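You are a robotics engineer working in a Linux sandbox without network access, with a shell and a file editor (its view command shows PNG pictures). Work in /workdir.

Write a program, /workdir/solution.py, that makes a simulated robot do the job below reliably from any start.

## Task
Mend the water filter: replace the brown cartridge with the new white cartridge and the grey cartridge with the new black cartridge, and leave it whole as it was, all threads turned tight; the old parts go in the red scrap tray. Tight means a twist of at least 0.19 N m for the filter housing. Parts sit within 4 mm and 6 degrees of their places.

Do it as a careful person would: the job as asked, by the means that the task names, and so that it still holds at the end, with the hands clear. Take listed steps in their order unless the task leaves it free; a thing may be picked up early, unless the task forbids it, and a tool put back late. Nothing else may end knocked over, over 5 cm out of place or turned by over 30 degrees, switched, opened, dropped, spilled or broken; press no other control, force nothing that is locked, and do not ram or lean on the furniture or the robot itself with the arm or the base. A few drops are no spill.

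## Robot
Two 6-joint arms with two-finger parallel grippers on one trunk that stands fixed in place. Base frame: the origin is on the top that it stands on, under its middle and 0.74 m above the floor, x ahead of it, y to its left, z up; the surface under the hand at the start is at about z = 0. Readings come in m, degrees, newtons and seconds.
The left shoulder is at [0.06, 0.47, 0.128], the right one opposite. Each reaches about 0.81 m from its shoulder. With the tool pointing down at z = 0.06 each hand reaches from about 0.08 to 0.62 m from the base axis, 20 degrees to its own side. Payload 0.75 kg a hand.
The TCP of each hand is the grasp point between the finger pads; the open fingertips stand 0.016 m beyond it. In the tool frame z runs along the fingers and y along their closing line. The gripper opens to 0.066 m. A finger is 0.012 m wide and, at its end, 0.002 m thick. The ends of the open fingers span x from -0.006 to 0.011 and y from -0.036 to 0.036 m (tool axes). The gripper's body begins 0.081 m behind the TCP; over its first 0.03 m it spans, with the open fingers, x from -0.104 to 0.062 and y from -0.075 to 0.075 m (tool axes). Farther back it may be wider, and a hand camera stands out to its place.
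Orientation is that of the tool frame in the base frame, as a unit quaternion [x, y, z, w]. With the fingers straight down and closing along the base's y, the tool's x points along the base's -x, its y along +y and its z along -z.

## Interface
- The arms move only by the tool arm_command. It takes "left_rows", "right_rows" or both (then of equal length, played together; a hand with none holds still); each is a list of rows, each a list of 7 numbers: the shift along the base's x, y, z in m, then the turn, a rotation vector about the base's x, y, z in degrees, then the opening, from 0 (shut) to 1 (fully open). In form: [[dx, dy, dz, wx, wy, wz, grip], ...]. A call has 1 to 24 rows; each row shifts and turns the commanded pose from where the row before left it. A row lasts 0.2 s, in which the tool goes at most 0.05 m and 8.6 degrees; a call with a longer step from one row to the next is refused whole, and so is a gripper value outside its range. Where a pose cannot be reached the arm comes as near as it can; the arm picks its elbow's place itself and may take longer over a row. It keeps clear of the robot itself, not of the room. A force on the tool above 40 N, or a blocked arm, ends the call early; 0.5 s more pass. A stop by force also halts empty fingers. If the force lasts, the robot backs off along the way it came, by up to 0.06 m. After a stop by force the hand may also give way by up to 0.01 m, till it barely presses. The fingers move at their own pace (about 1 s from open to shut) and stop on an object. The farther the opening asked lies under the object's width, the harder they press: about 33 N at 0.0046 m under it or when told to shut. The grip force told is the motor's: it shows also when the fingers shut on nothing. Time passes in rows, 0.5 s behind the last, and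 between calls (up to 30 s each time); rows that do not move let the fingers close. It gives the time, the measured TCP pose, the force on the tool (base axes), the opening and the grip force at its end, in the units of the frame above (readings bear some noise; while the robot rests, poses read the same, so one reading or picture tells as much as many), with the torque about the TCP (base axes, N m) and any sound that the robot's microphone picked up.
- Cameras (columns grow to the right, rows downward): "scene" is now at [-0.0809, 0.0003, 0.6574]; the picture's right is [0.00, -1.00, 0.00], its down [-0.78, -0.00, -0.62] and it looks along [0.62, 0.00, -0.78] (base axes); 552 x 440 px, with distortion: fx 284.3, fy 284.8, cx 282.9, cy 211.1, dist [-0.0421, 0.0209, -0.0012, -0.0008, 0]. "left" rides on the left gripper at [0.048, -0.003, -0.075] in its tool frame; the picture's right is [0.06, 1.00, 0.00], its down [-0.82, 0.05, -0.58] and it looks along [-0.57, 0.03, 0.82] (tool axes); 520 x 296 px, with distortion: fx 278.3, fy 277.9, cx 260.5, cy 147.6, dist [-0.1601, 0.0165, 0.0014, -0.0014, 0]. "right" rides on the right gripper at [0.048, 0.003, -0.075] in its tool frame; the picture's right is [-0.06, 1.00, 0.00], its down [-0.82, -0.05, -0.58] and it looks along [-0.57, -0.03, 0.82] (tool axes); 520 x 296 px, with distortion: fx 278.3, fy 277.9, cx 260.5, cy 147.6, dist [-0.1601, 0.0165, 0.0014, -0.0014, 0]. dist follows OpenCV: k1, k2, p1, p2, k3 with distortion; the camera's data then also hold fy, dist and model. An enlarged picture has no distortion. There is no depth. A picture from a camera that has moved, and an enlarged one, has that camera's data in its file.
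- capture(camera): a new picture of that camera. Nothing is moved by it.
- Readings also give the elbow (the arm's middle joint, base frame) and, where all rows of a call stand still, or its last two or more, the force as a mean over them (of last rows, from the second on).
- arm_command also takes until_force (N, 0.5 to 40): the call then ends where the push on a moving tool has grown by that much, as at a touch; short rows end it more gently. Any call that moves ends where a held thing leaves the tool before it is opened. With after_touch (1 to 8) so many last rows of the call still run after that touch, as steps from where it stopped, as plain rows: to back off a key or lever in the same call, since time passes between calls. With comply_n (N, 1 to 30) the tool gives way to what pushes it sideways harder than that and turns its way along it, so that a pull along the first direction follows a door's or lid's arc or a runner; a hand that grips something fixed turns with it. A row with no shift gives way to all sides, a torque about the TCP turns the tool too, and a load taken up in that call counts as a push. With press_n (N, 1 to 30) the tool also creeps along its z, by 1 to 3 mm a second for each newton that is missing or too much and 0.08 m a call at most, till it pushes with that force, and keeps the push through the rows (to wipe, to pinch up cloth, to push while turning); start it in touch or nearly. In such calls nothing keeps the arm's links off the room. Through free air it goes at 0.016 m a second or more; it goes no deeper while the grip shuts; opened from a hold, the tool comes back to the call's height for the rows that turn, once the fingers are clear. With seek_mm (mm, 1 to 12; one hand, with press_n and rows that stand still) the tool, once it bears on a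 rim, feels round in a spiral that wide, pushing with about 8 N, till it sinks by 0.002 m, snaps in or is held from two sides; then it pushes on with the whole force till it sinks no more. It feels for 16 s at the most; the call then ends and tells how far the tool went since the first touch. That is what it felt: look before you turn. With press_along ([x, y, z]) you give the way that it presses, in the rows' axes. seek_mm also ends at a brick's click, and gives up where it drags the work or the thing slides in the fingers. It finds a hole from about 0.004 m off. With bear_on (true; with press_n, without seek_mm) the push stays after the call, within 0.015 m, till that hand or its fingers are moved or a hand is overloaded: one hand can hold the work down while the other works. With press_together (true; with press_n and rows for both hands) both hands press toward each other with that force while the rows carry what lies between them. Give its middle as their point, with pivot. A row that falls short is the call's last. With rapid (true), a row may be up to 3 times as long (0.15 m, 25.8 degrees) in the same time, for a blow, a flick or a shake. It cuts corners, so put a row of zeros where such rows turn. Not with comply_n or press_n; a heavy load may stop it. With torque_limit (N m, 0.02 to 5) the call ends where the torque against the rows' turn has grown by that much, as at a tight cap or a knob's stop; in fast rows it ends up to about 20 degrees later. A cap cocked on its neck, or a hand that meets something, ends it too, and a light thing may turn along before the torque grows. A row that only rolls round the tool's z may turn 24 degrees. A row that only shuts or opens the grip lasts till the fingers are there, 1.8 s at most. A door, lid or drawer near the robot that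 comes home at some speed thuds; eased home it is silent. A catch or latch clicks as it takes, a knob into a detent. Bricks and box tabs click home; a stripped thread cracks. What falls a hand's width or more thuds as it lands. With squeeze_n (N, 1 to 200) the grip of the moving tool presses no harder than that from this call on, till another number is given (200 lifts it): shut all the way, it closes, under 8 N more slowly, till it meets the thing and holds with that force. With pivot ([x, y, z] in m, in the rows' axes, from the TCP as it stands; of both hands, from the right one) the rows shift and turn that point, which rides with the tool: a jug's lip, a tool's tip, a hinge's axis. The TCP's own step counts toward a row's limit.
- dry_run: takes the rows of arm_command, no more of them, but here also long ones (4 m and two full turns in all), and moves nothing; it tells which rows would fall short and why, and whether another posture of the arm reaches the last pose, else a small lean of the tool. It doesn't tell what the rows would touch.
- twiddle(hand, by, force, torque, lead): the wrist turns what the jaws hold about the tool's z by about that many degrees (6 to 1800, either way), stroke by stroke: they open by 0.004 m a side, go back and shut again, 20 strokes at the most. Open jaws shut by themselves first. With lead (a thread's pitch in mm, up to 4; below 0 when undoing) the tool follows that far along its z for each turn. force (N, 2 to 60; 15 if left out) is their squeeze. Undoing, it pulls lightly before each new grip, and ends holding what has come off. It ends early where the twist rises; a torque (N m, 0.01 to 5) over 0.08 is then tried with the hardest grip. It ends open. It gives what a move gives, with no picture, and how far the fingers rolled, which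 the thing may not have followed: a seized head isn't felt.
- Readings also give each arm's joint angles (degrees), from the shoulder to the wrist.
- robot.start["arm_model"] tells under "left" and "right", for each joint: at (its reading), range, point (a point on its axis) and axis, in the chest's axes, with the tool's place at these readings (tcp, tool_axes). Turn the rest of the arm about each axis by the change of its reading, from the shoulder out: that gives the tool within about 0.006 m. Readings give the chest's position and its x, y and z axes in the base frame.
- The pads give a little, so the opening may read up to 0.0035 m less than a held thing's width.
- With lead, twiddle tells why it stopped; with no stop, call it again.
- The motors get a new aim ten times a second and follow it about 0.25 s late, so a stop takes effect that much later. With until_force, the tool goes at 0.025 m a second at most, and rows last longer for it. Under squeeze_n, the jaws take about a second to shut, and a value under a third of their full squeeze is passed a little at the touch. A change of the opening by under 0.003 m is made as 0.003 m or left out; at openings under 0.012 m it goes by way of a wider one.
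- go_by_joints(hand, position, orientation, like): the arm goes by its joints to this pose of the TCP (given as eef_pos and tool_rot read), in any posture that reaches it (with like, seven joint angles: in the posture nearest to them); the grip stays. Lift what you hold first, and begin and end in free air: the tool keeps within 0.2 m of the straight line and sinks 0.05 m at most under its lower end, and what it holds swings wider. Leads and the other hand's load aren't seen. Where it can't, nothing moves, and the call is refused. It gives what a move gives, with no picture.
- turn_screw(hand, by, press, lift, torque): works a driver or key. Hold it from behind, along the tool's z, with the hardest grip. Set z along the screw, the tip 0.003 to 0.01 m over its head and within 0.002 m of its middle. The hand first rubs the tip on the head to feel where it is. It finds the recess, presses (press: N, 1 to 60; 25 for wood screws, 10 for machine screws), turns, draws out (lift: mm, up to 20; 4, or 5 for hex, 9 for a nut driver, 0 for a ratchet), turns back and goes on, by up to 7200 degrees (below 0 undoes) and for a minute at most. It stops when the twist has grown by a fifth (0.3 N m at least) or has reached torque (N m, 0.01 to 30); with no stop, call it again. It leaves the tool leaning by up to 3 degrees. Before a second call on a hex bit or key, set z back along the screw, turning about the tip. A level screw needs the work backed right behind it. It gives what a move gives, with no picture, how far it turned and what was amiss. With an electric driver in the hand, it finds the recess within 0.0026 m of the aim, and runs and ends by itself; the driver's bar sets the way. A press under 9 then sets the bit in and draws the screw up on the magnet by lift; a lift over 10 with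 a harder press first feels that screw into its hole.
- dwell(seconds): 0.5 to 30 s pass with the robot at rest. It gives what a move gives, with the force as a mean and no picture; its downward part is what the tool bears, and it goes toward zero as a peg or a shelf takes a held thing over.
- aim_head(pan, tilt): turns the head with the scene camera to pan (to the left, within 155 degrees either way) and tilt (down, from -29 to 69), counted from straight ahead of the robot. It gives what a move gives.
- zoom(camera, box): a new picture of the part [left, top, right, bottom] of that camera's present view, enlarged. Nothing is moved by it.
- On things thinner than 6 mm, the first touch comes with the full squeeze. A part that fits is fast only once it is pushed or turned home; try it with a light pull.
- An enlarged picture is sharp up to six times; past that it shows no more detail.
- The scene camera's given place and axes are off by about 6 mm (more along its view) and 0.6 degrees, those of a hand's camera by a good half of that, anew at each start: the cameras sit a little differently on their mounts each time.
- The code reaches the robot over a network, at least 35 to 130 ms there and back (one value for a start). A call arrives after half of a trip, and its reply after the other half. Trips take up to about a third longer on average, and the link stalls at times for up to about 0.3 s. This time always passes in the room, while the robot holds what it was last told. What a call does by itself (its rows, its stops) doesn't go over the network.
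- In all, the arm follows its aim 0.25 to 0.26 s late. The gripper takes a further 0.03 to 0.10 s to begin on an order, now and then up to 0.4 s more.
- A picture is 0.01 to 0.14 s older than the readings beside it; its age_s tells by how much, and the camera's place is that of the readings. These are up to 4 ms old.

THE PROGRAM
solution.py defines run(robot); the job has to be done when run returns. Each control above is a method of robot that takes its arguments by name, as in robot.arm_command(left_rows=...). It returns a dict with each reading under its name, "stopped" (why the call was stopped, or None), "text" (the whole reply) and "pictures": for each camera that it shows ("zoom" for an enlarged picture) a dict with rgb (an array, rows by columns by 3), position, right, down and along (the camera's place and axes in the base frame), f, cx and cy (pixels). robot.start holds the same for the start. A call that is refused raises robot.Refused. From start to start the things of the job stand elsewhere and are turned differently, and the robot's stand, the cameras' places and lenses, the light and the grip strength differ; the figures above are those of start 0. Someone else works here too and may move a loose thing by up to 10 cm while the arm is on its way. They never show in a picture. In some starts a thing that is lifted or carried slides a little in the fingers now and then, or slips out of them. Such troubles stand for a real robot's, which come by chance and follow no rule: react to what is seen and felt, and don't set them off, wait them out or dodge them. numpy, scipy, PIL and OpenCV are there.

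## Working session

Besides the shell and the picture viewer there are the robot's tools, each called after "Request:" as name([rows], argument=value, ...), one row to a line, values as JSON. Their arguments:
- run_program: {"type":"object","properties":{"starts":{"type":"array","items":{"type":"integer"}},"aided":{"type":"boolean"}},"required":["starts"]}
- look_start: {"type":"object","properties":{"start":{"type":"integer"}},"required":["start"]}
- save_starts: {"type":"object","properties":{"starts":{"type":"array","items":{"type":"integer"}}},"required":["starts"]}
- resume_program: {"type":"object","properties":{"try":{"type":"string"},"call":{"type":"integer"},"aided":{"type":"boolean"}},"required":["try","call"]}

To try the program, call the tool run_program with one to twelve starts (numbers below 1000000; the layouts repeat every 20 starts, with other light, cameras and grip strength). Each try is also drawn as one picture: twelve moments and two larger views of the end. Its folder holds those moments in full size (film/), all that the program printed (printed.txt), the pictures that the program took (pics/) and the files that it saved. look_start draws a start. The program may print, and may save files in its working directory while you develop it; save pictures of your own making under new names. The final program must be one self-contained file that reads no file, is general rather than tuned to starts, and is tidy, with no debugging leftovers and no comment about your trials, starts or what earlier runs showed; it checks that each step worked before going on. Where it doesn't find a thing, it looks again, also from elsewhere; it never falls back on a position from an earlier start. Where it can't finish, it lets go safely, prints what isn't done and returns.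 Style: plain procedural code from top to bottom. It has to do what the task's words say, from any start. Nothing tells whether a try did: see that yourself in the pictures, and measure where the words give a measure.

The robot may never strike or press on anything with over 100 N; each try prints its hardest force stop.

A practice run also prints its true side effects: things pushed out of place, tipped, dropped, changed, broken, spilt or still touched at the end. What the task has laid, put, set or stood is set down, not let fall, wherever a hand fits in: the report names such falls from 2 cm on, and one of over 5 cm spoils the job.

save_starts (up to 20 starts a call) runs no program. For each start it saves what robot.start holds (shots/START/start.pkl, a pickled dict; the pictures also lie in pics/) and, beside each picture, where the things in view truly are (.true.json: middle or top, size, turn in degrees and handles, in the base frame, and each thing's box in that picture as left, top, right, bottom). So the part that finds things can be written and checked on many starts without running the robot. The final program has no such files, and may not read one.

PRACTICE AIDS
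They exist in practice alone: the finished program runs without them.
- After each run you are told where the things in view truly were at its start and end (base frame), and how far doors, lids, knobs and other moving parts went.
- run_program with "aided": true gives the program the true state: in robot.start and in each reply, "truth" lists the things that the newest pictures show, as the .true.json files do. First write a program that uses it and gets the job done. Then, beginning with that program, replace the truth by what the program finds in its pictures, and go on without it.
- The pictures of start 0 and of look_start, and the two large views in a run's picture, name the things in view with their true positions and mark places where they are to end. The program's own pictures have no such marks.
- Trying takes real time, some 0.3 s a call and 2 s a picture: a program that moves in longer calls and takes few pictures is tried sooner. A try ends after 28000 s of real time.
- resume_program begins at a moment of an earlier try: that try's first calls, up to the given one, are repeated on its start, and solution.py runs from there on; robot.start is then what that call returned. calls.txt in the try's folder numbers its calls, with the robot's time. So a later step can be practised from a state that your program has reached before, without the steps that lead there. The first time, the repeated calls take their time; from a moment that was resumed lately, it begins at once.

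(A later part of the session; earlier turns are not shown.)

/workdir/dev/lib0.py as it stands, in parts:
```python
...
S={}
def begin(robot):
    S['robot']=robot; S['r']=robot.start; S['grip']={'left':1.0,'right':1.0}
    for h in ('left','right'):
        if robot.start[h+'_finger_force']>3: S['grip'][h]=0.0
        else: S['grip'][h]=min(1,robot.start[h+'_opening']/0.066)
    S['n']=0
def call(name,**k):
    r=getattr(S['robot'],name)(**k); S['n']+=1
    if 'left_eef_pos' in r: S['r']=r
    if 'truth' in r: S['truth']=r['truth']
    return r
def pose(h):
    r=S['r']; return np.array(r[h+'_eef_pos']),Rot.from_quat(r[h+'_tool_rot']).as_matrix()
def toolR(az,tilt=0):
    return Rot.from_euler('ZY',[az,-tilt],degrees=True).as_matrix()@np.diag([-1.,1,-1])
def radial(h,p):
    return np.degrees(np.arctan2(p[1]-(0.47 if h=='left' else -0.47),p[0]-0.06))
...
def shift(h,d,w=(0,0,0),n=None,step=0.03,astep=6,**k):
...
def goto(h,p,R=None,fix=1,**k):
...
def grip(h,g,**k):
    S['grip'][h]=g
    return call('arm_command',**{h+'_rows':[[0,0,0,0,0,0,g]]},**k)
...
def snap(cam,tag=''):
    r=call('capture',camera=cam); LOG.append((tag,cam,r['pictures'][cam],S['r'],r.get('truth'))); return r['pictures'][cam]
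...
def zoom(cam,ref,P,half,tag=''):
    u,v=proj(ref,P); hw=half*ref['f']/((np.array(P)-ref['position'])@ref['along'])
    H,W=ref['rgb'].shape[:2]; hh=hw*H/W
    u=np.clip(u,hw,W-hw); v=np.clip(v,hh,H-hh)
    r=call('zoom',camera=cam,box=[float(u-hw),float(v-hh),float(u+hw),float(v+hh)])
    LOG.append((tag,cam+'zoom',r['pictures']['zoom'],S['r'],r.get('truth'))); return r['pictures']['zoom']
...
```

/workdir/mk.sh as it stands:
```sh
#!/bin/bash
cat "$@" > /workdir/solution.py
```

View /workdir/pics/z.png

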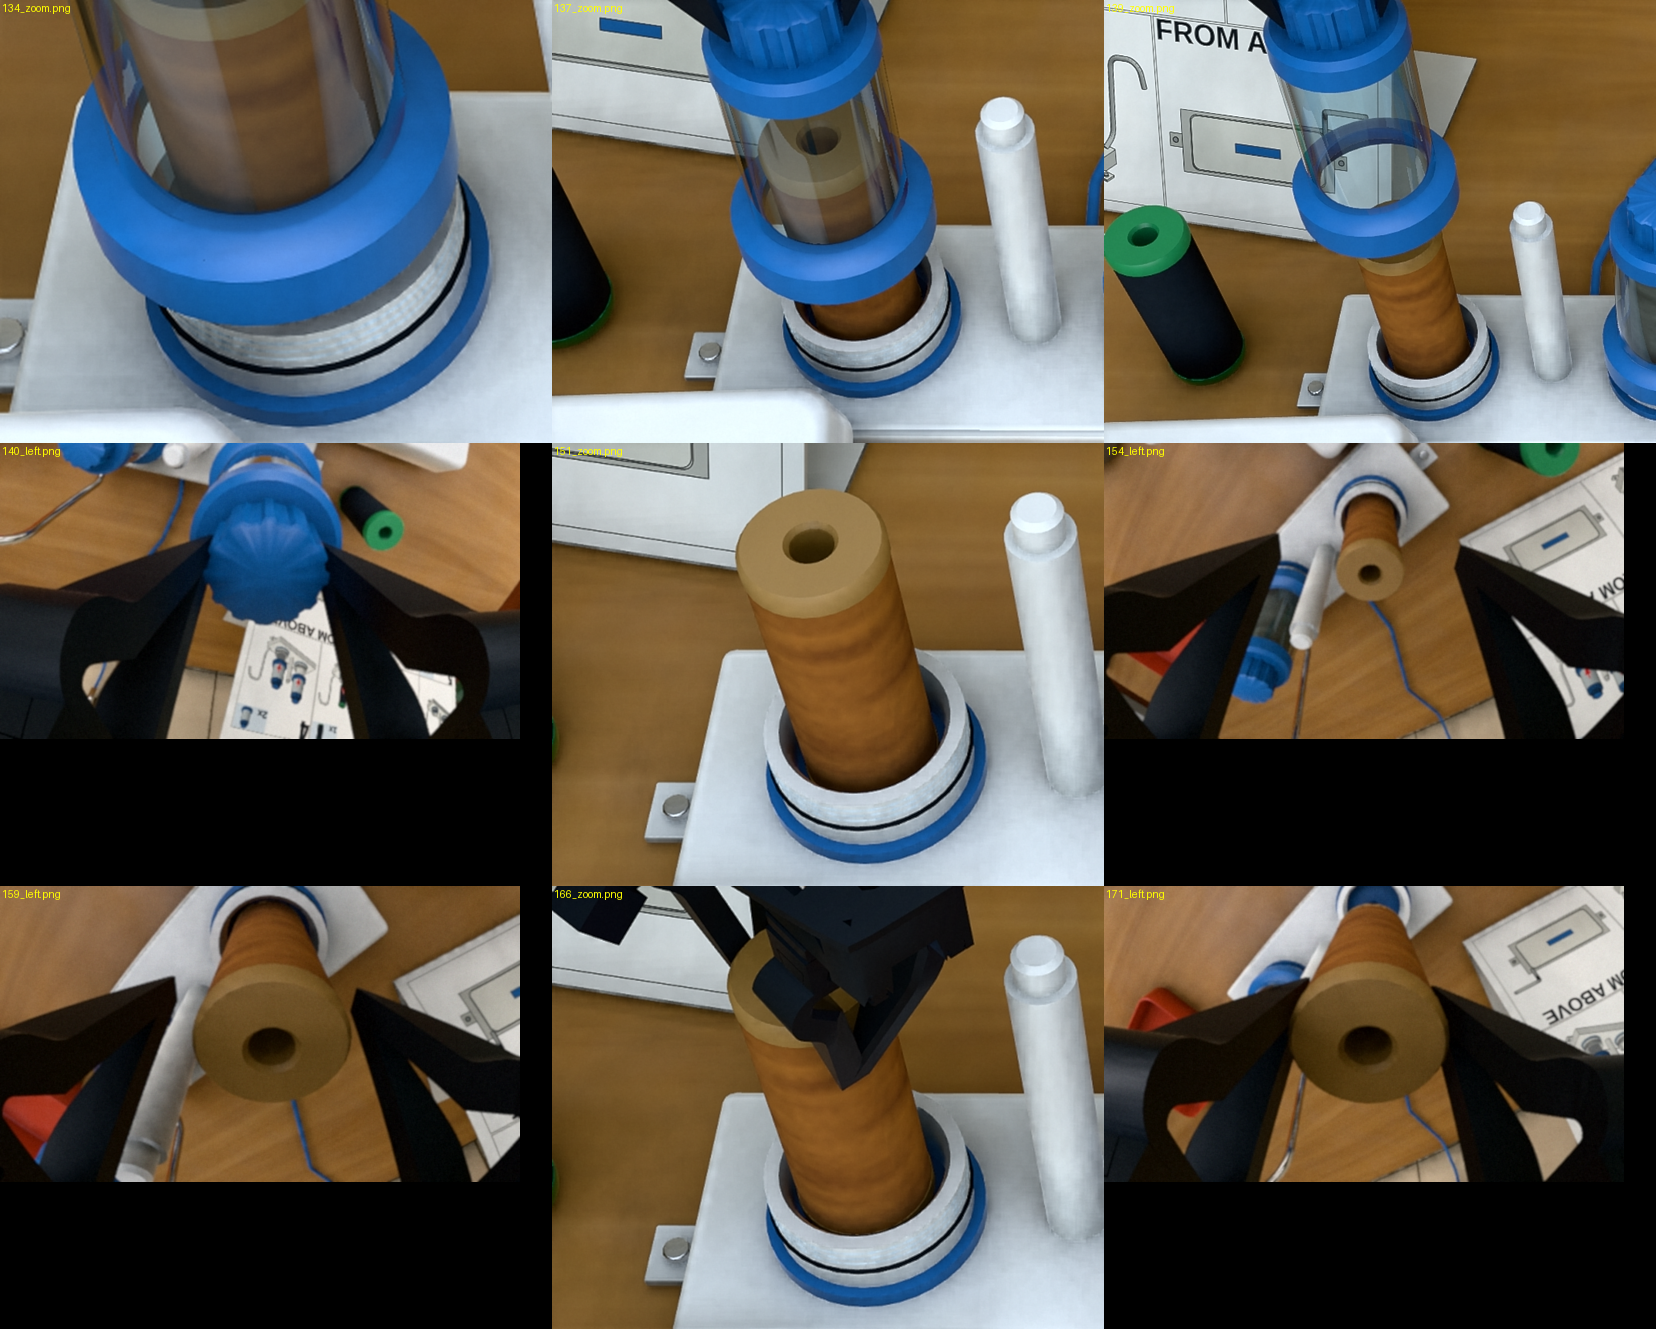

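```bash
cd /workdir && cat > dev/e6.py <<'EOF'
def brief(h,tag):
    r=S['r']; p,R=pose(h)
    extra=[l for l in r['text'].split('\n') if not l.startswith(('clock','left_','right_','chest','head','left joints','right joints'))]
    t=[t for t in r['truth'] if 'housing' in t['name'] and t['centre'][1]>0.1][0]
    print(tag,'%.1f'%r['clock'],p,'roll',r[h+'_joint angles'][6],'F',r[h+'_wrist_force'],'Tz',r[h+'_ft_torque'][2],'op',r[h+'_opening'],'|',t['centre'],t['yaw'],t['tilt'],r['stopped'] or '',extra or '')
def run(robot):
    begin(robot); h='left'
    sc=snap('scene')
    K=np.array([0.3315,0.161,0.193]); az=radial(h,K)
    shift(h,[0,0,-0.03],step=0.003,until_force=10); brief(h,'down')
    z=pose(h)[0][2]
    for i in range(13):
        p,R=pose(h)
        n=4 if i>=7 else 1
        for j in range(n):
            shift(h,[0,0,-0.001/n],[0,0,-120/n],astep=8); brief(h,'turn')
        grip(h,0.85)
        goto(h,[K[0],K[1],max(z-0.001*(i+1),0.184)],toolR(az+60),astep=8)
        grip(h,0)
        if i>=10: break
    zoom('scene',sc,[0.33,0.16,0.06],0.06)
    grip(h,0.85); shift(h,[0,0,0.05])
EOF
./mk.sh dev/lib0.py dev/e6.py
```

```text
(no output)
```

Request:
resume_program(try="010_start0", call=112, aided=true)

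```text
start 0: the program ran to its end; ended at 406 s after 72 calls; force stops 2, the hardest at 56 N; side effects: none; picture: runs/013_start0/film.png
truly, at the start (base frame, m): white cartridge middle [0.144, 0.128, 0.06], turned 6.0 degrees; black cartridge middle [0.356, 0.31, 0.06], turned 30.0 degrees; filter housing middle [0.33, 0.16, 0.115], turned -90.0 degrees; filter housing middle [0.33, 0.02, 0.115], turned -90.0 degrees; white filter cover middle [0.33, 0.09, 0.176], turned -90.0 degrees; brown cartridge middle [0.33, 0.16, 0.096], turned -90.0 degrees; grey cartridge middle [0.33, 0.02, 0.096], turned -90.0 degrees; red scrap tray top [0.27, -0.22, 0.004], turned -90.0 degrees; leaflet middle [0.569, 0.396, 0.133], turned -100.0 degrees; red scrap tray middle [0.27, -0.22, 0.02], turned -90.0 degrees
truly, at the end (base frame, m): white cartridge middle [0.144, 0.128, 0.06], turned 6.0 degrees; black cartridge middle [0.356, 0.31, 0.06], turned 30.0 degrees; filter housing middle [0.33, 0.16, 0.115], turned -2.0 degrees; filter housing middle [0.33, 0.02, 0.115], turned -90.0 degrees; white filter cover middle [0.222, 0.278, 0.051], turned -88.0 degrees; brown cartridge middle [0.33, 0.16, 0.096], turned -90.0 degrees; grey cartridge middle [0.33, 0.02, 0.096], turned -90.0 degrees; red scrap tray top [0.27, -0.22, 0.004], turned -90.0 degrees; leaflet middle [0.569, 0.396, 0.133], turned -100.0 degrees; red scrap tray middle [0.27, -0.22, 0.02], turned -90.0 degrees
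-6.9] Tz 0.08 op 0.039 | [0.33, 0.16, 0.116] 129.0 0  
turn 365.2 [0.3344 0.1612 0.1827] roll 30.7 F [6.7, -8.2, -1.3] Tz 0.07 op 0.0379 | [0.33, 0.16, 0.116] 89.0 0  
turn 366.5 [0.3335 0.16   0.1828] roll 0.4 F [0.5, -1.8, -6.9] Tz 0.05 op 0.0379 | [0.33, 0.16, 0.116] 59.0 0  
turn 367.9 [0.3323 0.1596 0.1826] roll -29.8 F [-2.6, 1.2, -10.4] Tz 0.07 op 0.0379 | [0.33, 0.16, 0.115] 29.0 0  
turn 369.3 [0.3312 0.1594 0.1823] roll -58.3 F [-8.6, 5.1, -11.5] Tz 0.4 op 0.0381 | [0.33, 0.16, 0.115] 0.0 0  
turn 377.6 [0.3248 0.1634 0.1824] roll 34.1 F [-9.0, 5.0, 2.4] Tz 1.04 op 0.0376 | [0.33, 0.16, 0.115] -2.0 0  
turn 379.5 [0.3206 0.1724 0.183 ] roll 2.7 F [-22.4, 23.5, 3.1] Tz 0.88 op 0.0306 | [0.33, 0.16, 0.115] -2.0 0  
turn 380.5 [0.3197 0.1776 0.1832] roll -5.2 F [-2.4, 3.8, 6.9] Tz -0.31 op 0.0244 | [0.33, 0.16, 0.115] -2.0 0 stopped in row 3 (left hand): the force on the tool passed its limit at 56 N (the readings are from after the stop); the commanded pose is now the measured one ['stops so far: 1, the hardest at 56 N', 'stopped in row 3 (left hand): the force on the tool passed its limit at 56 N (the readings are from after the stop); the commanded pose is now the measured one']
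turn 381.9 [0.3289 0.1876 0.1833] roll -32.1 F [5.1, 11.2, 5.3] Tz 0.06 op 0.0013 | [0.33, 0.16, 0.115] 0.0 0  ['stops so far: 1, the hardest at 56 N']
turn 390.2 [0.325  0.1633 0.1849] roll 34.3 F [-16.2, 14.1, 5.7] Tz 1.0 op 0.0376 | [0.33, 0.16, 0.115] -2.0 0  ['stops so far: 1, the hardest at 56 N']
turn 391.6 [0.3215 0.169  0.185 ] roll 12.6 F [-2.8, 4.1, -1.4] Tz -0.34 op 0.034 | [0.33, 0.16, 0.115] -2.0 0 stopped in row 4 (left hand): the force on the tool passed its limit at 48 N (the readings are from after the stop); the commanded pose is now the measured one ['stops so far: 2, the hardest at 56 N', 'stopped in row 4 (left hand): the force on the tool passed its limit at 48 N (the readings are from after the stop); the commanded pose is now the measured one']
turn 393.4 [0.3226 0.1792 0.1852] roll -14.4 F [-1.4, 10.5, 9.7] Tz 0.18 op 0.0236 | [0.33, 0.16, 0.115] -2.0 0  ['stops so far: 2, the hardest at 56 N']
turn 395.4 [0.3329 0.1875 0.1851] roll -43.9 F [5.0, -5.6, 5.3] Tz 0.02 op 0.0 | [0.33, 0.16, 0.115] -2.0 0 stopped in row 4 (left hand): the held thing left the tool; the commanded pose is now the measured one ['stops so far: 2, the hardest at 56 N', 'stopped in row 4 (left hand): the held thing left the tool; the commanded pose is now the measured one']
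```

```bash
cd /workdir && cut -c1-200 runs/013_start0/printed.txt | head -30
```

```text
down 273.1 [0.3329 0.1617 0.1911] roll 60.5 F [-1.8, 5.0, -3.6] Tz -0.03 op 0.0379 | [0.33, 0.16, 0.124] -2.0 0 stopped in row 9 (left hand): the force on the tool changed by as much as was asked; the
turn 276.6 [0.331  0.1608 0.1896] roll -59.8 F [6.3, -7.5, 10.0] Tz 0.1 op 0.0379 | [0.33, 0.16, 0.123] -121.0 0  
turn 287.5 [0.3316 0.1612 0.188 ] roll -59.0 F [-2.4, 4.0, 1.9] Tz 0.07 op 0.0379 | [0.33, 0.16, 0.122] 118.0 0  
turn 299.0 [0.3315 0.1612 0.1844] roll -59.4 F [-7.1, 7.2, -0.9] Tz 0.07 op 0.0379 | [0.33, 0.16, 0.121] -3.0 0  
turn 310.5 [0.3315 0.1602 0.1834] roll -59.8 F [-11.3, 9.0, -6.7] Tz 0.08 op 0.0385 | [0.33, 0.16, 0.12] -129.0 0  
turn 321.5 [0.3311 0.1599 0.1823] roll -59.1 F [-3.6, 4.1, -2.0] Tz 0.07 op 0.039 | [0.33, 0.16, 0.119] 102.0 0  
turn 332.4 [0.3318 0.1614 0.1819] roll -59.7 F [-9.8, 9.3, -11.2] Tz 0.07 op 0.0389 | [0.33, 0.16, 0.118] 20.0 0  
turn 343.7 [0.3321 0.1617 0.1812] roll -59.2 F [-7.9, 8.5, -11.5] Tz 0.12 op 0.0391 | [0.33, 0.16, 0.117] -102.0 0  
turn 352.9 [0.3331 0.1611 0.1797] roll 30.6 F [2.1, 0.7, -0.1] Tz 0.06 op 0.0389 | [0.33, 0.16, 0.117] -141.0 0  
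turn 354.2 [0.3328 0.1607 0.1798] roll 0.3 F [-2.2, 1.3, -1.5] Tz 0.05 op 0.0389 | [0.33, 0.16, 0.117] -171.0 0  
turn 355.6 [0.3322 0.1606 0.1796] roll -29.6 F [-6.4, 6.1, -8.2] Tz 0.04 op 0.039 | [0.33, 0.16, 0.116] 159.0 0  
turn 356.9 [0.3316 0.1604 0.1796] roll -59.6 F [-4.0, 3.4, -6.9] Tz 0.08 op 0.039 | [0.33, 0.16, 0.116] 129.0 0  
turn 365.2 [0.3344 0.1612 0.1827] roll 30.7 F [6.7, -8.2, -1.3] Tz 0.07 op 0.0379 | [0.33, 0.16, 0.116] 89.0 0  
turn 366.5 [0.3335 0.16   0.1828] roll 0.4 F [0.5, -1.8, -6.9] Tz 0.05 op 0.0379 | [0.33, 0.16, 0.116] 59.0 0  
turn 367.9 [0.3323 0.1596 0.1826] roll -29.8 F [-2.6, 1.2, -10.4] Tz 0.07 op 0.0379 | [0.33, 0.16, 0.115] 29.0 0  
turn 369.3 [0.3312 0.1594 0.1823] roll -58.3 F [-8.6, 5.1, -11.5] Tz 0.4 op 0.0381 | [0.33, 0.16, 0.115] 0.0 0  
turn 377.6 [0.3248 0.1634 0.1824] roll 34.1 F [-9.0, 5.0, 2.4] Tz 1.04 op 0.0376 | [0.33, 0.16, 0.115] -2.0 0  
turn 379.5 [0.3206 0.1724 0.183 ] roll 2.7 F [-22.4, 23.5, 3.1] Tz 0.88 op 0.0306 | [0.33, 0.16, 0.115] -2.0 0  
turn 380.5 [0.3197 0.1776 0.1832] roll -5.2 F [-2.4, 3.8, 6.9] Tz -0.31 op 0.0244 | [0.33, 0.16, 0.115] -2.0 0 stopped in row 3 (left hand): the force on the tool passed its limit at 56 N (the reading
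turn 381.9 [0.3289 0.1876 0.1833] roll -32.1 F [5.1, 11.2, 5.3] Tz 0.06 op 0.0013 | [0.33, 0.16, 0.115] 0.0 0  ['stops so far: 1, the hardest at 56 N']
turn 390.2 [0.325  0.1633 0.1849] roll 34.3 F [-16.2, 14.1, 5.7] Tz 1.0 op 0.0376 | [0.33, 0.16, 0.115] -2.0 0  ['stops so far: 1, the hardest at 56 N']
turn 391.6 [0.3215 0.169  0.185 ] roll 12.6 F [-2.8, 4.1, -1.4] Tz -0.34 op 0.034 | [0.33, 0.16, 0.115] -2.0 0 stopped in row 4 (left hand): the force on the tool passed its limit at 48 N (the reading
turn 393.4 [0.3226 0.1792 0.1852] roll -14.4 F [-1.4, 10.5, 9.7] Tz 0.18 op 0.0236 | [0.33, 0.16, 0.115] -2.0 0  ['stops so far: 2, the hardest at 56 N']
turn 395.4 [0.3329 0.1875 0.1851] roll -43.9 F [5.0, -5.6, 5.3] Tz 0.02 op 0.0 | [0.33, 0.16, 0.115] -2.0 0 stopped in row 4 (left hand): the held thing left the tool; the commanded pose is now the me
```

```bash
cd /workdir
cat > dev/e7.py <<'EOF'
def tr(name):
    return [t for t in S['r']['truth'] if name in t['name'] and 'centre' in t][0]
def brief(h,tag,name):
    r=S['r']; p,R=pose(h)
    extra=[l for l in r['text'].split('\n') if l.startswith(('heard'))]
    t=tr(name)
    print(tag,p,'F',r[h+'_wrist_force'],'op',r[h+'_opening'],'|',t['centre'],t['yaw'],t['tilt'],(r['stopped'] or '')[:60],extra or '')
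def run(robot):
    begin(robot); h='left'
    sc=snap('scene'); call('dwell',seconds=0.5); brief(h,'start','brown')
    R0=pose(h)[1]
    for off in ([0,0],[0.003,0],[0,0.005],[-0.0065,0],[0,-0.009]):
        for k in range(3):
            c=np.array(tr('brown')['centre']); shift(h,np.array([0.33+off[0],0.16+off[1],0.128])-c)
        brief(h,'over %s'%off,'brown')
        shift(h,[0,0,-0.045],step=0.003,until_force=8); brief(h,' down','brown')
        p,R=pose(h)
        grip(h,0.85); call('dwell',seconds=0.5); brief(h,' open','brown')
        zoom('scene',sc,[0.33,0.16,0.09],0.08)
        goto(h,[0.3315,0.161,0.146],R0); grip(h,0); shift(h,[0,0,0.04],step=0.01)
EOF
./mk.sh dev/lib0.py dev/e7.py
```

```text
(no output)
```

Request:
resume_program(try="011_start0", call=149, aided=true)

```text
start 0: the program ran to its end; ended at 365 s after 57 calls; force stops 1, the hardest at 65 N; side effects: none; picture: runs/014_start0/film.png
truly, at the start (base frame, m): white cartridge middle [0.144, 0.128, 0.06], turned 6.0 degrees; black cartridge middle [0.356, 0.31, 0.06], turned 30.0 degrees; filter housing middle [0.33, 0.16, 0.115], turned -90.0 degrees; filter housing middle [0.33, 0.02, 0.115], turned -90.0 degrees; white filter cover middle [0.33, 0.09, 0.176], turned -90.0 degrees; brown cartridge middle [0.33, 0.16, 0.096], turned -90.0 degrees; grey cartridge middle [0.33, 0.02, 0.096], turned -90.0 degrees; red scrap tray top [0.27, -0.22, 0.004], turned -90.0 degrees; leaflet middle [0.569, 0.396, 0.133], turned -100.0 degrees; red scrap tray middle [0.27, -0.22, 0.02], turned -90.0 degrees
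truly, at the end (base frame, m): white cartridge middle [0.144, 0.128, 0.06], turned 6.0 degrees; black cartridge middle [0.356, 0.31, 0.06], turned 30.0 degrees; filter housing middle [0.327, 0.509, 0.034], turned -42.0 degrees; filter housing middle [0.33, 0.02, 0.115], turned -90.0 degrees; white filter cover middle [0.21, 0.285, 0.036], turned -86.0 degrees; brown cartridge middle [0.422, 0.102, 0.04], turned -129.0 degrees; grey cartridge middle [0.33, 0.02, 0.096], turned -90.0 degrees; red scrap tray top [0.27, -0.22, 0.004], turned -90.0 degrees; leaflet middle [0.569, 0.396, 0.133], turned -100.0 degrees; red scrap tray middle [0.27, -0.22, 0.02], turned -90.0 degrees
start [0.331  0.1575 0.2554] F [-6.2, 7.4, -8.3] op 0.0439 | [0.33, 0.156, 0.21] -89.0 1  
over [0, 0] [0.3321 0.1622 0.1747] F [-3.0, 3.6, -6.3] op 0.0439 | [0.33, 0.161, 0.13] -89.0 1  
 down [0.3347 0.1599 0.1734] F [0.0, -0.5, -0.5] op 0.0439 | [0.333, 0.158, 0.129] -89.0 1 stopped in row 5 (left hand): the force on the tool changed  
 open [0.3352 0.1603 0.1738] F [-0.3, -1.1, -0.5] op 0.0559 | [0.33, 0.161, 0.096] -69.0 0  
over [0.003, 0] [0.3344 0.1614 0.176 ] F [4.6, -6.8, 4.0] op 0.0451 | [0.332, 0.16, 0.124] -69.0 0  
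 down [0.3333 0.1625 0.1483] F [-4.3, 1.7, -3.3] op 0.0451 | [0.331, 0.161, 0.096] -69.0 0 stopped in row 14 (left hand): the force on the tool changed 
 open [0.3332 0.1626 0.1483] F [2.3, -2.0, 2.0] op 0.0561 | [0.33, 0.161, 0.096] -69.0 0  
over [0, 0.005] [0.3324 0.1662 0.1796] F [5.5, -7.3, -1.4] op 0.0451 | [0.33, 0.165, 0.129] -69.0 1  
 down [0.3326 0.1662 0.1698] F [9.4, -9.1, 8.6] op 0.0451 | [0.33, 0.166, 0.119] -70.0 2 stopped in row 7 (left hand): the force on the tool changed  
 open [0.3326 0.1661 0.1698] F [1.6, -1.0, 1.0] op 0.0561 | [0.422, 0.102, 0.04] -129.0 109  
over [-0.0065, 0] [0.0973 0.2895 0.3967] F [1.4, -0.5, -7.6] op 0.0 | [0.422, 0.102, 0.04] -129.0 109  
 down [0.0959 0.2917 0.3964] F [-2.5, 5.0, -11.4] op 0.0 | [0.422, 0.102, 0.04] -129.0 109 stopped in row 3 (left hand): the force on the tool changed  
 open [0.0959 0.2917 0.3965] F [-1.1, 0.5, -0.7] op 0.0556 | [0.422, 0.102, 0.04] -129.0 109  
over [0, -0.009] [0.1107 0.2749 0.3984] F [1.2, -1.3, -7.8] op 0.0 | [0.422, 0.102, 0.04] -129.0 109  
 down [0.1103 0.2749 0.3983] F [-0.4, -3.7, 5.4] op 0.0 | [0.422, 0.102, 0.04] -129.0 109 stopped in row 3 (left hand): the force on the tool changed  
 open [0.1105 0.275  0.3982] F [0.1, -0.6, 1.1] op 0.0564 | [0.422, 0.102, 0.04] -129.0 109
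```

```bash
cd /workdir && cat > dev/e8.py <<'EOF'
def tr(name):
    return [t for t in S['r']['truth'] if name in t['name'] and 'centre' in t and t['centre'][1]>0.1][0]
def brief(h,tag,name):
    r=S['r']; p,R=pose(h)
    extra=[l for l in r['text'].split('\n') if l.startswith(('heard'))]
    t=tr(name)
    print(tag,p,'F',r[h+'_wrist_force'],'Tz',r[h+'_ft_torque'][2],'op',r[h+'_opening'],'|',t['centre'],t['yaw'],t['tilt'],(r['stopped'] or '')[:60],extra or '')
def run(robot):
    begin(robot); h='left'
    sc=snap('scene'); call('dwell',seconds=0.5); brief(h,'start','housing')
    R0=pose(h)[1]
    for off in ([0.003,0],[0,0.005],[-0.007,0],[0,-0.005],[0.007,0]):
        for k in range(4):
            c=np.array(tr('housing')['centre']); shift(h,np.array([0.33+off[0],0.16+off[1],0.14])-c)
        brief(h,'over %s'%off,'housing')
        shift(h,[0,0,-0.021],step=0.003); brief(h,' down','housing')
        zoom('scene',sc,[0.33,0.16,0.06],0.06)
        shift(h,[0,0,0.022],step=0.005); brief(h,' up','housing')
EOF
./mk.sh dev/lib0.py dev/e8.py
```

```text
(no output)
```

Request:
resume_program(try="010_start0", call=112, aided=true)

```text
start 0: the program ran to its end; ended at 305 s after 37 calls; force stops 0; side effects: wf cap0 is still touched; picture: runs/015_start0/film.png
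truly, at the start (base frame, m): white cartridge middle [0.144, 0.128, 0.06], turned 6.0 degrees; black cartridge middle [0.356, 0.31, 0.06], turned 30.0 degrees; filter housing middle [0.33, 0.16, 0.115], turned -90.0 degrees; filter housing middle [0.33, 0.02, 0.115], turned -90.0 degrees; white filter cover middle [0.33, 0.09, 0.176], turned -90.0 degrees; brown cartridge middle [0.33, 0.16, 0.096], turned -90.0 degrees; grey cartridge middle [0.33, 0.02, 0.096], turned -90.0 degrees; red scrap tray top [0.27, -0.22, 0.004], turned -90.0 degrees; leaflet middle [0.569, 0.396, 0.133], turned -100.0 degrees; red scrap tray middle [0.27, -0.22, 0.02], turned -90.0 degrees
truly, at the end (base frame, m): white cartridge middle [0.144, 0.128, 0.06], turned 6.0 degrees; black cartridge middle [0.356, 0.31, 0.06], turned 30.0 degrees; filter housing middle [0.338, 0.16, 0.139], turned -2.0 degrees; filter housing middle [0.33, 0.02, 0.115], turned -90.0 degrees; white filter cover middle [0.222, 0.278, 0.051], turned -88.0 degrees; brown cartridge middle [0.333, 0.16, 0.097], turned -110.0 degrees; grey cartridge middle [0.33, 0.02, 0.096], turned -90.0 degrees; red scrap tray top [0.27, -0.22, 0.004], turned -90.0 degrees; leaflet middle [0.569, 0.396, 0.133], turned -100.0 degrees; red scrap tray middle [0.27, -0.22, 0.02], turned -90.0 degrees
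start [0.3317 0.161  0.2081] F [-4.9, 7.7, -4.8] Tz -0.03 op 0.0379 | [0.329, 0.161, 0.142] -1.0 2  
over [0.003, 0] [0.3371 0.1595 0.2076] F [-7.4, 7.1, -6.0] Tz 0.04 op 0.0379 | [0.334, 0.159, 0.141] -1.0 2  
 down [0.3386 0.1608 0.1935] F [7.6, -6.3, 17.0] Tz -0.02 op 0.0379 | [0.335, 0.16, 0.127] -2.0 1  
 up [0.3377 0.1611 0.2075] F [-8.7, 9.1, -6.6] Tz 0.01 op 0.0379 | [0.334, 0.161, 0.141] -2.0 2  
over [0, 0.005] [0.3336 0.1654 0.204 ] F [-0.2, -0.8, -10.1] Tz 0.04 op 0.0379 | [0.329, 0.166, 0.138] -2.0 3  
 down [0.3327 0.1665 0.1946] F [6.0, -8.1, 9.6] Tz 0.03 op 0.0379 | [0.329, 0.166, 0.128] -2.0 2  
 up [0.3322 0.1671 0.2125] F [-5.0, 5.6, -8.0] Tz 0.01 op 0.0379 | [0.328, 0.167, 0.146] -2.0 2  
over [-0.007, 0] [0.3262 0.1606 0.203 ] F [-1.3, 3.3, -4.5] Tz -0.04 op 0.0379 | [0.323, 0.161, 0.137] -2.0 2  
 down [0.3247 0.162  0.1941] F [5.6, -4.0, 16.9] Tz -0.03 op 0.0379 | [0.322, 0.161, 0.128] -2.0 1  
 up [0.3234 0.1628 0.2072] F [-6.2, 9.3, -6.4] Tz -0.01 op 0.0379 | [0.321, 0.162, 0.141] -2.0 1  
over [0, -0.005] [0.3324 0.1549 0.2073] F [-7.6, 10.4, -7.2] Tz 0.03 op 0.0379 | [0.33, 0.154, 0.141] -2.0 1  
 down [0.3349 0.1539 0.1927] F [6.4, -6.4, 19.7] Tz 0.03 op 0.0379 | [0.332, 0.153, 0.127] -2.0 1  
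 up [0.3327 0.1553 0.2062] F [-8.3, 10.5, -6.4] Tz 0.01 op 0.0379 | [0.329, 0.155, 0.14] -2.0 2  
over [0.007, 0] [0.3415 0.1598 0.2062] F [-9.3, 8.5, -6.9] Tz 0.04 op 0.0379 | [0.338, 0.159, 0.14] -2.0 2  
 down [0.3439 0.1583 0.1931] F [4.3, -4.4, 11.6] Tz 0.04 op 0.0379 | [0.34, 0.157, 0.127] -2.0 2  
 up [0.3429 0.1601 0.2057] F [-9.0, 8.5, -7.4] Tz 0.03 op 0.0379 | [0.338, 0.16, 0.139] -2.0 3
```

```bash
cd /workdir && cat > dev/e8.py <<'EOF'
def tr(name):
    return [t for t in S['r']['truth'] if name in t['name'] and 'centre' in t and t['centre'][1]>0.1][0]
def brief(h,tag,name):
    r=S['r']; p,R=pose(h)
    extra=[l for l in r['text'].split('\n') if not l.startswith(('clock','left_','right_','chest','head','left joints','right joints'))]
    t=tr(name)
    print(tag,r['clock'],p,'F',r[h+'_wrist_force'],'Tz',r[h+'_ft_torque'][2],'|',t['centre'],t['yaw'],t['tilt'],extra or '')
def run(robot):
    begin(robot); h='left'
    sc=snap('scene'); call('dwell',seconds=0.5); brief(h,'start','housing')
    R0=pose(h)[1]
    for off,seek in (([0.001,0],0),([0,0.002],0),([-0.0035,0],0),([0,-0.002],0),([0.003,0],1),([0,0.004],1),([-0.006,0],1)):
        shift(h,[0,0,-0.006])
        for k in range(4):
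            c=np.array(tr('housing')['centre']); d=np.array([0.33+off[0],0.16+off[1],0.134-0.001*k])-c; d[2]=min(d[2],0); shift(h,d*[.7,.7,1])
        brief(h,'over %s'%off,'housing')
        if seek: call('arm_command',left_rows=[[0,0,0,0,0,0,0]]*2,press_n=8,seek_mm=6,press_along=[0,0,-1])
        else: shift(h,[0,0,-0.012],step=0.003)
        brief(h,' down','housing')
        shift(h,[0,0,0.026],step=0.005); brief(h,' up','housing')
EOF
./mk.sh dev/lib0.py dev/e8.py
```

```text
(no output)
```

Request:
resume_program(try="010_start0", call=112, aided=true)

```text
start 0: the program ran to its end; ended at 359 s after 51 calls; force stops 1, the hardest at 40 N; side effects: wf cap0 is still touched; picture: runs/016_start0/film.png
truly, at the start (base frame, m): white cartridge middle [0.144, 0.128, 0.06], turned 6.0 degrees; black cartridge middle [0.356, 0.31, 0.06], turned 30.0 degrees; filter housing middle [0.33, 0.16, 0.115], turned -90.0 degrees; filter housing middle [0.33, 0.02, 0.115], turned -90.0 degrees; white filter cover middle [0.33, 0.09, 0.176], turned -90.0 degrees; brown cartridge middle [0.33, 0.16, 0.096], turned -90.0 degrees; grey cartridge middle [0.33, 0.02, 0.096], turned -90.0 degrees; red scrap tray top [0.27, -0.22, 0.004], turned -90.0 degrees; leaflet middle [0.569, 0.396, 0.133], turned -100.0 degrees; red scrap tray middle [0.27, -0.22, 0.02], turned -90.0 degrees
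truly, at the end (base frame, m): white cartridge middle [0.144, 0.128, 0.06], turned 6.0 degrees; black cartridge middle [0.356, 0.31, 0.06], turned 30.0 degrees; filter housing middle [0.33, 0.16, 0.124], turned -4.0 degrees; filter housing middle [0.33, 0.02, 0.115], turned -90.0 degrees; white filter cover middle [0.222, 0.278, 0.051], turned -88.0 degrees; brown cartridge middle [0.33, 0.161, 0.096], turned -92.0 degrees; grey cartridge middle [0.33, 0.02, 0.096], turned -90.0 degrees; red scrap tray top [0.27, -0.22, 0.004], turned -90.0 degrees; leaflet middle [0.569, 0.396, 0.133], turned -100.0 degrees; red scrap tray middle [0.27, -0.22, 0.02], turned -90.0 degrees
 ] F [3.6, -5.6, 2.7] Tz 0.03 | [0.33, 0.162, 0.131] -2.0 0 
 down 283.8 [0.3326 0.1618 0.1906] F [7.9, -10.9, 14.3] Tz 0.02 | [0.33, 0.16, 0.124] -3.0 0 
 up 285.5 [0.332  0.1647 0.2054] F [-2.7, 3.7, -7.5] Tz 0.04 | [0.329, 0.164, 0.139] -3.0 1 
over [-0.0035, 0] 289.3 [0.3291 0.1617 0.197 ] F [7.6, -7.0, 3.7] Tz -0.04 | [0.326, 0.161, 0.13] -3.0 1 
 down 290.6 [0.3281 0.1635 0.1933] F [4.4, -4.3, 15.0] Tz -0.04 | [0.326, 0.162, 0.127] -3.0 0 
 up 292.4 [0.3269 0.1633 0.2129] F [-6.8, 8.4, -7.3] Tz -0.02 | [0.325, 0.162, 0.146] -3.0 0 
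over [0, -0.002] 296.2 [0.3311 0.1611 0.1957] F [-2.3, 2.2, 1.2] Tz 0.03 | [0.329, 0.159, 0.129] -3.0 1 
 down 297.5 [0.3327 0.1615 0.1908] F [2.4, -3.3, 20.2] Tz 0.0 | [0.33, 0.16, 0.124] -3.0 0 
 up 299.4 [0.3321 0.1618 0.2011] F [-6.6, 8.2, -7.3] Tz -0.02 | [0.329, 0.16, 0.134] -3.0 0 
over [0.003, 0] 303.1 [0.3356 0.161  0.2002] F [-1.8, 1.4, 1.8] Tz -0.01 | [0.333, 0.159, 0.133] -3.0 0 
 down 315.6 [0.3332 0.1617 0.1889] F [3.9, -4.0, 6.0] Tz -0.02 | [0.33, 0.16, 0.124] -4.0 0 ['the left tool went since the first touch: [-0.0031, 0.0018, -0.0053]', 'stopped in row 2 (left hand): it sank and bears again, or is held from two sides; the commanded pose is now the measured one']
 up 317.4 [0.3327 0.1624 0.2076] F [-4.2, 5.0, -8.3] Tz -0.03 | [0.329, 0.161, 0.143] -4.0 0 
over [0, 0.004] 321.1 [0.3332 0.1653 0.1923] F [8.7, -10.5, 4.8] Tz 0.04 | [0.33, 0.164, 0.127] -4.0 1 
 down 334.2 [0.3333 0.162  0.1878] F [4.5, -4.7, 6.5] Tz 0.0 | [0.33, 0.16, 0.124] -4.0 0 ['the left tool went since the first touch: [0.0005, -0.0045, -0.0042]', 'stopped in row 2 (left hand): it sank and bears again, or is held from two sides; the commanded pose is now the measured one']
 up 336.3 [0.3335 0.1618 0.1885] F [4.7, -6.6, 5.8] Tz 0.01 | [0.33, 0.16, 0.124] -4.0 0 ['stops so far: 1, the hardest at 40 N', 'stopped in row 6 (left hand): the force on the tool passed its limit at 40 N (the readings are from after the stop); the commanded pose is now the measured one']
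over [-0.006, 0] 340.2 [0.3326 0.1623 0.1881] F [29.1, -22.5, 13.5] Tz -0.03 | [0.33, 0.16, 0.124] -3.0 0 ['stops so far: 1, the hardest at 40 N']
 down 357.0 [0.3334 0.1617 0.1869] F [-8.5, 8.0, 15.6] Tz 0.04 | [0.33, 0.16, 0.124] -4.0 0 ['the left tool went since the first touch: [0.0005, -0.0003, -0.0012]', 'stops so far: 1, the hardest at 40 N']
 up 358.7 [0.3336 0.1613 0.1878] F [-12.9, 14.2, -21.4] Tz 0.02 | [0.33, 0.16, 0.124] -4.0 0 ['stops so far: 1, the hardest at 40 N']
```

```bash
cd /workdir
cat > dev/e9.py <<'EOF'
def tr(name):
    return [t for t in S['r']['truth'] if name in t['name'] and 'centre' in t][0]
def brief(h,tag,name):
    r=S['r']; p,R=pose(h)
    extra=[l[:70] for l in r['text'].split('\n') if not l.startswith(('clock','left_','right_','chest','head','left joints','right joints'))]
    t=tr(name)
    print(tag,r['clock'],p,'F',r[h+'_wrist_force'],'|',t['centre'],t['yaw'],t['tilt'],extra or '')
def run(robot):
    begin(robot); h='left'
    sc=snap('scene'); call('dwell',seconds=0.5); brief(h,'start','cover')
    R0=pose(h)[1]
    for off,seek in (([0.0,0],0),([0,0.003],0),([-0.005,0],0),([0.004,0],1),([0,-0.007],1)):
        for k in range(4):
            c=np.array(tr('cover')['centre']); d=np.array([0.33+off[0],0.09+off[1],0.202-0.002*k])-c; d[2]=min(d[2],0); shift(h,d*[.7,.7,1])
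        brief(h,'over %s'%off,'cover')
        if seek: call('arm_command',left_rows=[[0,0,0,0,0,0,0]]*2,press_n=20,seek_mm=8,press_along=[0,0,-1]); brief(h,' seek','cover')
        else:
            for k in range(4): shift(h,[0,0,-0.007],step=0.003); brief(h,' down','cover')
        shift(h,[0,0,0.055],step=0.005); brief(h,' up','cover')
EOF
./mk.sh dev/lib0.py dev/e9.py
```

```text
(no output)
```

Request:
resume_program(try="005_start0", call=33, aided=true)

```text
start 0: the program ran to its end; ended at 83 s after 41 calls; force stops 0; side effects: wf cover is still touched; picture: runs/017_start0/film.png
truly, at the start (base frame, m): white cartridge middle [0.144, 0.128, 0.06], turned 6.0 degrees; black cartridge middle [0.356, 0.31, 0.06], turned 30.0 degrees; filter housing middle [0.33, 0.16, 0.115], turned -90.0 degrees; filter housing middle [0.33, 0.02, 0.115], turned -90.0 degrees; white filter cover middle [0.33, 0.09, 0.176], turned -90.0 degrees; brown cartridge middle [0.33, 0.16, 0.096], turned -90.0 degrees; grey cartridge middle [0.33, 0.02, 0.096], turned -90.0 degrees; red scrap tray top [0.27, -0.22, 0.004], turned -90.0 degrees; leaflet middle [0.569, 0.396, 0.133], turned -100.0 degrees; red scrap tray middle [0.27, -0.22, 0.02], turned -90.0 degrees
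truly, at the end (base frame, m): white cartridge middle [0.144, 0.128, 0.06], turned 6.0 degrees; black cartridge middle [0.356, 0.31, 0.06], turned 30.0 degrees; filter housing middle [0.33, 0.16, 0.115], turned -90.0 degrees; filter housing middle [0.33, 0.02, 0.115], turned -90.0 degrees; white filter cover middle [0.33, 0.09, 0.231], turned -89.0 degrees; brown cartridge middle [0.33, 0.16, 0.096], turned -90.0 degrees; grey cartridge middle [0.33, 0.02, 0.096], turned -90.0 degrees; red scrap tray top [0.27, -0.22, 0.004], turned -90.0 degrees; red scrap tray middle [0.27, -0.22, 0.02], turned -90.0 degrees; leaflet middle [0.569, 0.396, 0.133], turned -100.0 degrees
 [0.328, 0.092, 0.27] -90.0 2 
over [0.0, 0] 25.4 [0.331  0.09   0.2173] F [11.5, -15.4, 5.4] | [0.329, 0.089, 0.187] -90.0 0 
 down 26.5 [0.3313 0.0903 0.2119] F [10.2, -13.9, 4.9] | [0.33, 0.089, 0.182] -90.0 0 
 down 27.7 [0.3313 0.0909 0.2076] F [9.3, -14.9, 5.1] | [0.33, 0.09, 0.177] -90.0 0 
 down 28.8 [0.3312 0.0916 0.2073] F [9.7, -13.8, 9.7] | [0.33, 0.09, 0.177] -89.0 0 
 down 30.0 [0.3311 0.0918 0.2072] F [9.2, -12.6, 15.0] | [0.33, 0.09, 0.177] -89.0 0 
 up 32.8 [0.3294 0.0952 0.2597] F [-10.3, 13.2, -11.3] | [0.328, 0.094, 0.229] -89.0 2 
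over [0, 0.003] 35.8 [0.3323 0.0946 0.2174] F [8.4, -12.0, 4.4] | [0.331, 0.094, 0.187] -89.0 0 
 down 36.9 [0.3313 0.0937 0.2154] F [9.1, -15.6, 9.2] | [0.33, 0.092, 0.185] -89.0 1 
 down 38.1 [0.3311 0.0934 0.2137] F [9.3, -15.7, 11.3] | [0.33, 0.091, 0.184] -89.0 2 
 down 39.2 [0.3312 0.0933 0.2078] F [10.1, -18.5, 12.7] | [0.33, 0.091, 0.178] -89.0 3 
 down 40.4 [0.3311 0.0934 0.207 ] F [10.9, -18.4, 17.4] | [0.33, 0.091, 0.177] -89.0 3 
 up 43.1 [0.3309 0.0983 0.2551] F [-10.1, 14.0, -11.5] | [0.33, 0.095, 0.225] -89.0 5 
over [-0.005, 0] 46.2 [0.3268 0.093  0.2262] F [8.1, -9.5, 5.3] | [0.326, 0.09, 0.196] -89.0 4 
 down 47.3 [0.3264 0.0924 0.2183] F [7.1, -9.2, 6.3] | [0.325, 0.09, 0.188] -89.0 4 
 down 48.5 [0.3258 0.0931 0.2181] F [9.1, -12.0, 12.8] | [0.325, 0.09, 0.188] -89.0 5 
 down 49.6 [0.3256 0.0938 0.218 ] F [7.7, -8.4, 19.1] | [0.325, 0.09, 0.188] -89.0 6 
 down 50.8 [0.3253 0.0942 0.2179] F [5.3, -6.9, 21.7] | [0.325, 0.09, 0.188] -89.0 7 
 up 53.5 [0.3253 0.0943 0.259 ] F [-9.8, 13.2, -10.4] | [0.324, 0.091, 0.229] -89.0 5 
over [0.004, 0] 56.5 [0.3351 0.0931 0.2245] F [2.4, -4.6, 5.6] | [0.334, 0.09, 0.194] -89.0 5 
 seek 64.1 [0.3308 0.0926 0.2057] F [2.1, -3.6, 2.6] | [0.33, 0.09, 0.176] -89.0 1 ['the left tool went since the first touch: [-0.0045, -0.0002, -0.0126]', 'heard: snap', 'stopped in row 2 (left hand): it sank and bears again, or is held from']
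 up 66.9 [0.3304 0.0936 0.2599] F [-8.8, 12.3, -11.6] | [0.33, 0.091, 0.23] -89.0 2 ['heard: pop']
over [0, -0.007] 69.9 [0.3299 0.086  0.2222] F [-0.6, -0.4, -0.7] | [0.329, 0.083, 0.192] -89.0 2 
 seek 79.9 [0.3312 0.0923 0.2058] F [6.9, -8.8, 12.6] | [0.33, 0.09, 0.176] -89.0 0 ['the left tool went since the first touch: [0.0012, 0.0067, -0.0122]', 'heard: snap', 'stopped in row 2 (left hand): it sank and bears again, or is held from']
 up 82.6 [0.3309 0.0928 0.2604] F [-8.8, 11.9, -10.1] | [0.33, 0.09, 0.23] -89.0 2 ['heard: pop']
```

```bash
cd /workdir && cut -c1-220 runs/017_start0/printed.txt | head -24
```

```text
start 22.0 [0.3284 0.0933 0.3004] F [-10.1, 14.6, -13.9] | [0.328, 0.092, 0.27] -90.0 2 
over [0.0, 0] 25.4 [0.331  0.09   0.2173] F [11.5, -15.4, 5.4] | [0.329, 0.089, 0.187] -90.0 0 
 down 26.5 [0.3313 0.0903 0.2119] F [10.2, -13.9, 4.9] | [0.33, 0.089, 0.182] -90.0 0 
 down 27.7 [0.3313 0.0909 0.2076] F [9.3, -14.9, 5.1] | [0.33, 0.09, 0.177] -90.0 0 
 down 28.8 [0.3312 0.0916 0.2073] F [9.7, -13.8, 9.7] | [0.33, 0.09, 0.177] -89.0 0 
 down 30.0 [0.3311 0.0918 0.2072] F [9.2, -12.6, 15.0] | [0.33, 0.09, 0.177] -89.0 0 
 up 32.8 [0.3294 0.0952 0.2597] F [-10.3, 13.2, -11.3] | [0.328, 0.094, 0.229] -89.0 2 
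over [0, 0.003] 35.8 [0.3323 0.0946 0.2174] F [8.4, -12.0, 4.4] | [0.331, 0.094, 0.187] -89.0 0 
 down 36.9 [0.3313 0.0937 0.2154] F [9.1, -15.6, 9.2] | [0.33, 0.092, 0.185] -89.0 1 
 down 38.1 [0.3311 0.0934 0.2137] F [9.3, -15.7, 11.3] | [0.33, 0.091, 0.184] -89.0 2 
 down 39.2 [0.3312 0.0933 0.2078] F [10.1, -18.5, 12.7] | [0.33, 0.091, 0.178] -89.0 3 
 down 40.4 [0.3311 0.0934 0.207 ] F [10.9, -18.4, 17.4] | [0.33, 0.091, 0.177] -89.0 3 
 up 43.1 [0.3309 0.0983 0.2551] F [-10.1, 14.0, -11.5] | [0.33, 0.095, 0.225] -89.0 5 
over [-0.005, 0] 46.2 [0.3268 0.093  0.2262] F [8.1, -9.5, 5.3] | [0.326, 0.09, 0.196] -89.0 4 
 down 47.3 [0.3264 0.0924 0.2183] F [7.1, -9.2, 6.3] | [0.325, 0.09, 0.188] -89.0 4 
 down 48.5 [0.3258 0.0931 0.2181] F [9.1, -12.0, 12.8] | [0.325, 0.09, 0.188] -89.0 5 
 down 49.6 [0.3256 0.0938 0.218 ] F [7.7, -8.4, 19.1] | [0.325, 0.09, 0.188] -89.0 6 
 down 50.8 [0.3253 0.0942 0.2179] F [5.3, -6.9, 21.7] | [0.325, 0.09, 0.188] -89.0 7 
 up 53.5 [0.3253 0.0943 0.259 ] F [-9.8, 13.2, -10.4] | [0.324, 0.091, 0.229] -89.0 5 
over [0.004, 0] 56.5 [0.3351 0.0931 0.2245] F [2.4, -4.6, 5.6] | [0.334, 0.09, 0.194] -89.0 5 
 seek 64.1 [0.3308 0.0926 0.2057] F [2.1, -3.6, 2.6] | [0.33, 0.09, 0.176] -89.0 1 ['the left tool went since the first touch: [-0.0045, -0.0002, -0.0126]', 'heard: snap', 'stopped in row 2 (left hand): it sank and bears
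 up 66.9 [0.3304 0.0936 0.2599] F [-8.8, 12.3, -11.6] | [0.33, 0.091, 0.23] -89.0 2 ['heard: pop']
over [0, -0.007] 69.9 [0.3299 0.086  0.2222] F [-0.6, -0.4, -0.7] | [0.329, 0.083, 0.192] -89.0 2 
 seek 79.9 [0.3312 0.0923 0.2058] F [6.9, -8.8, 12.6] | [0.33, 0.09, 0.176] -89.0 0 ['the left tool went since the first touch: [0.0012, 0.0067, -0.0122]', 'heard: snap', 'stopped in row 2 (left hand): it sank and bears 
```

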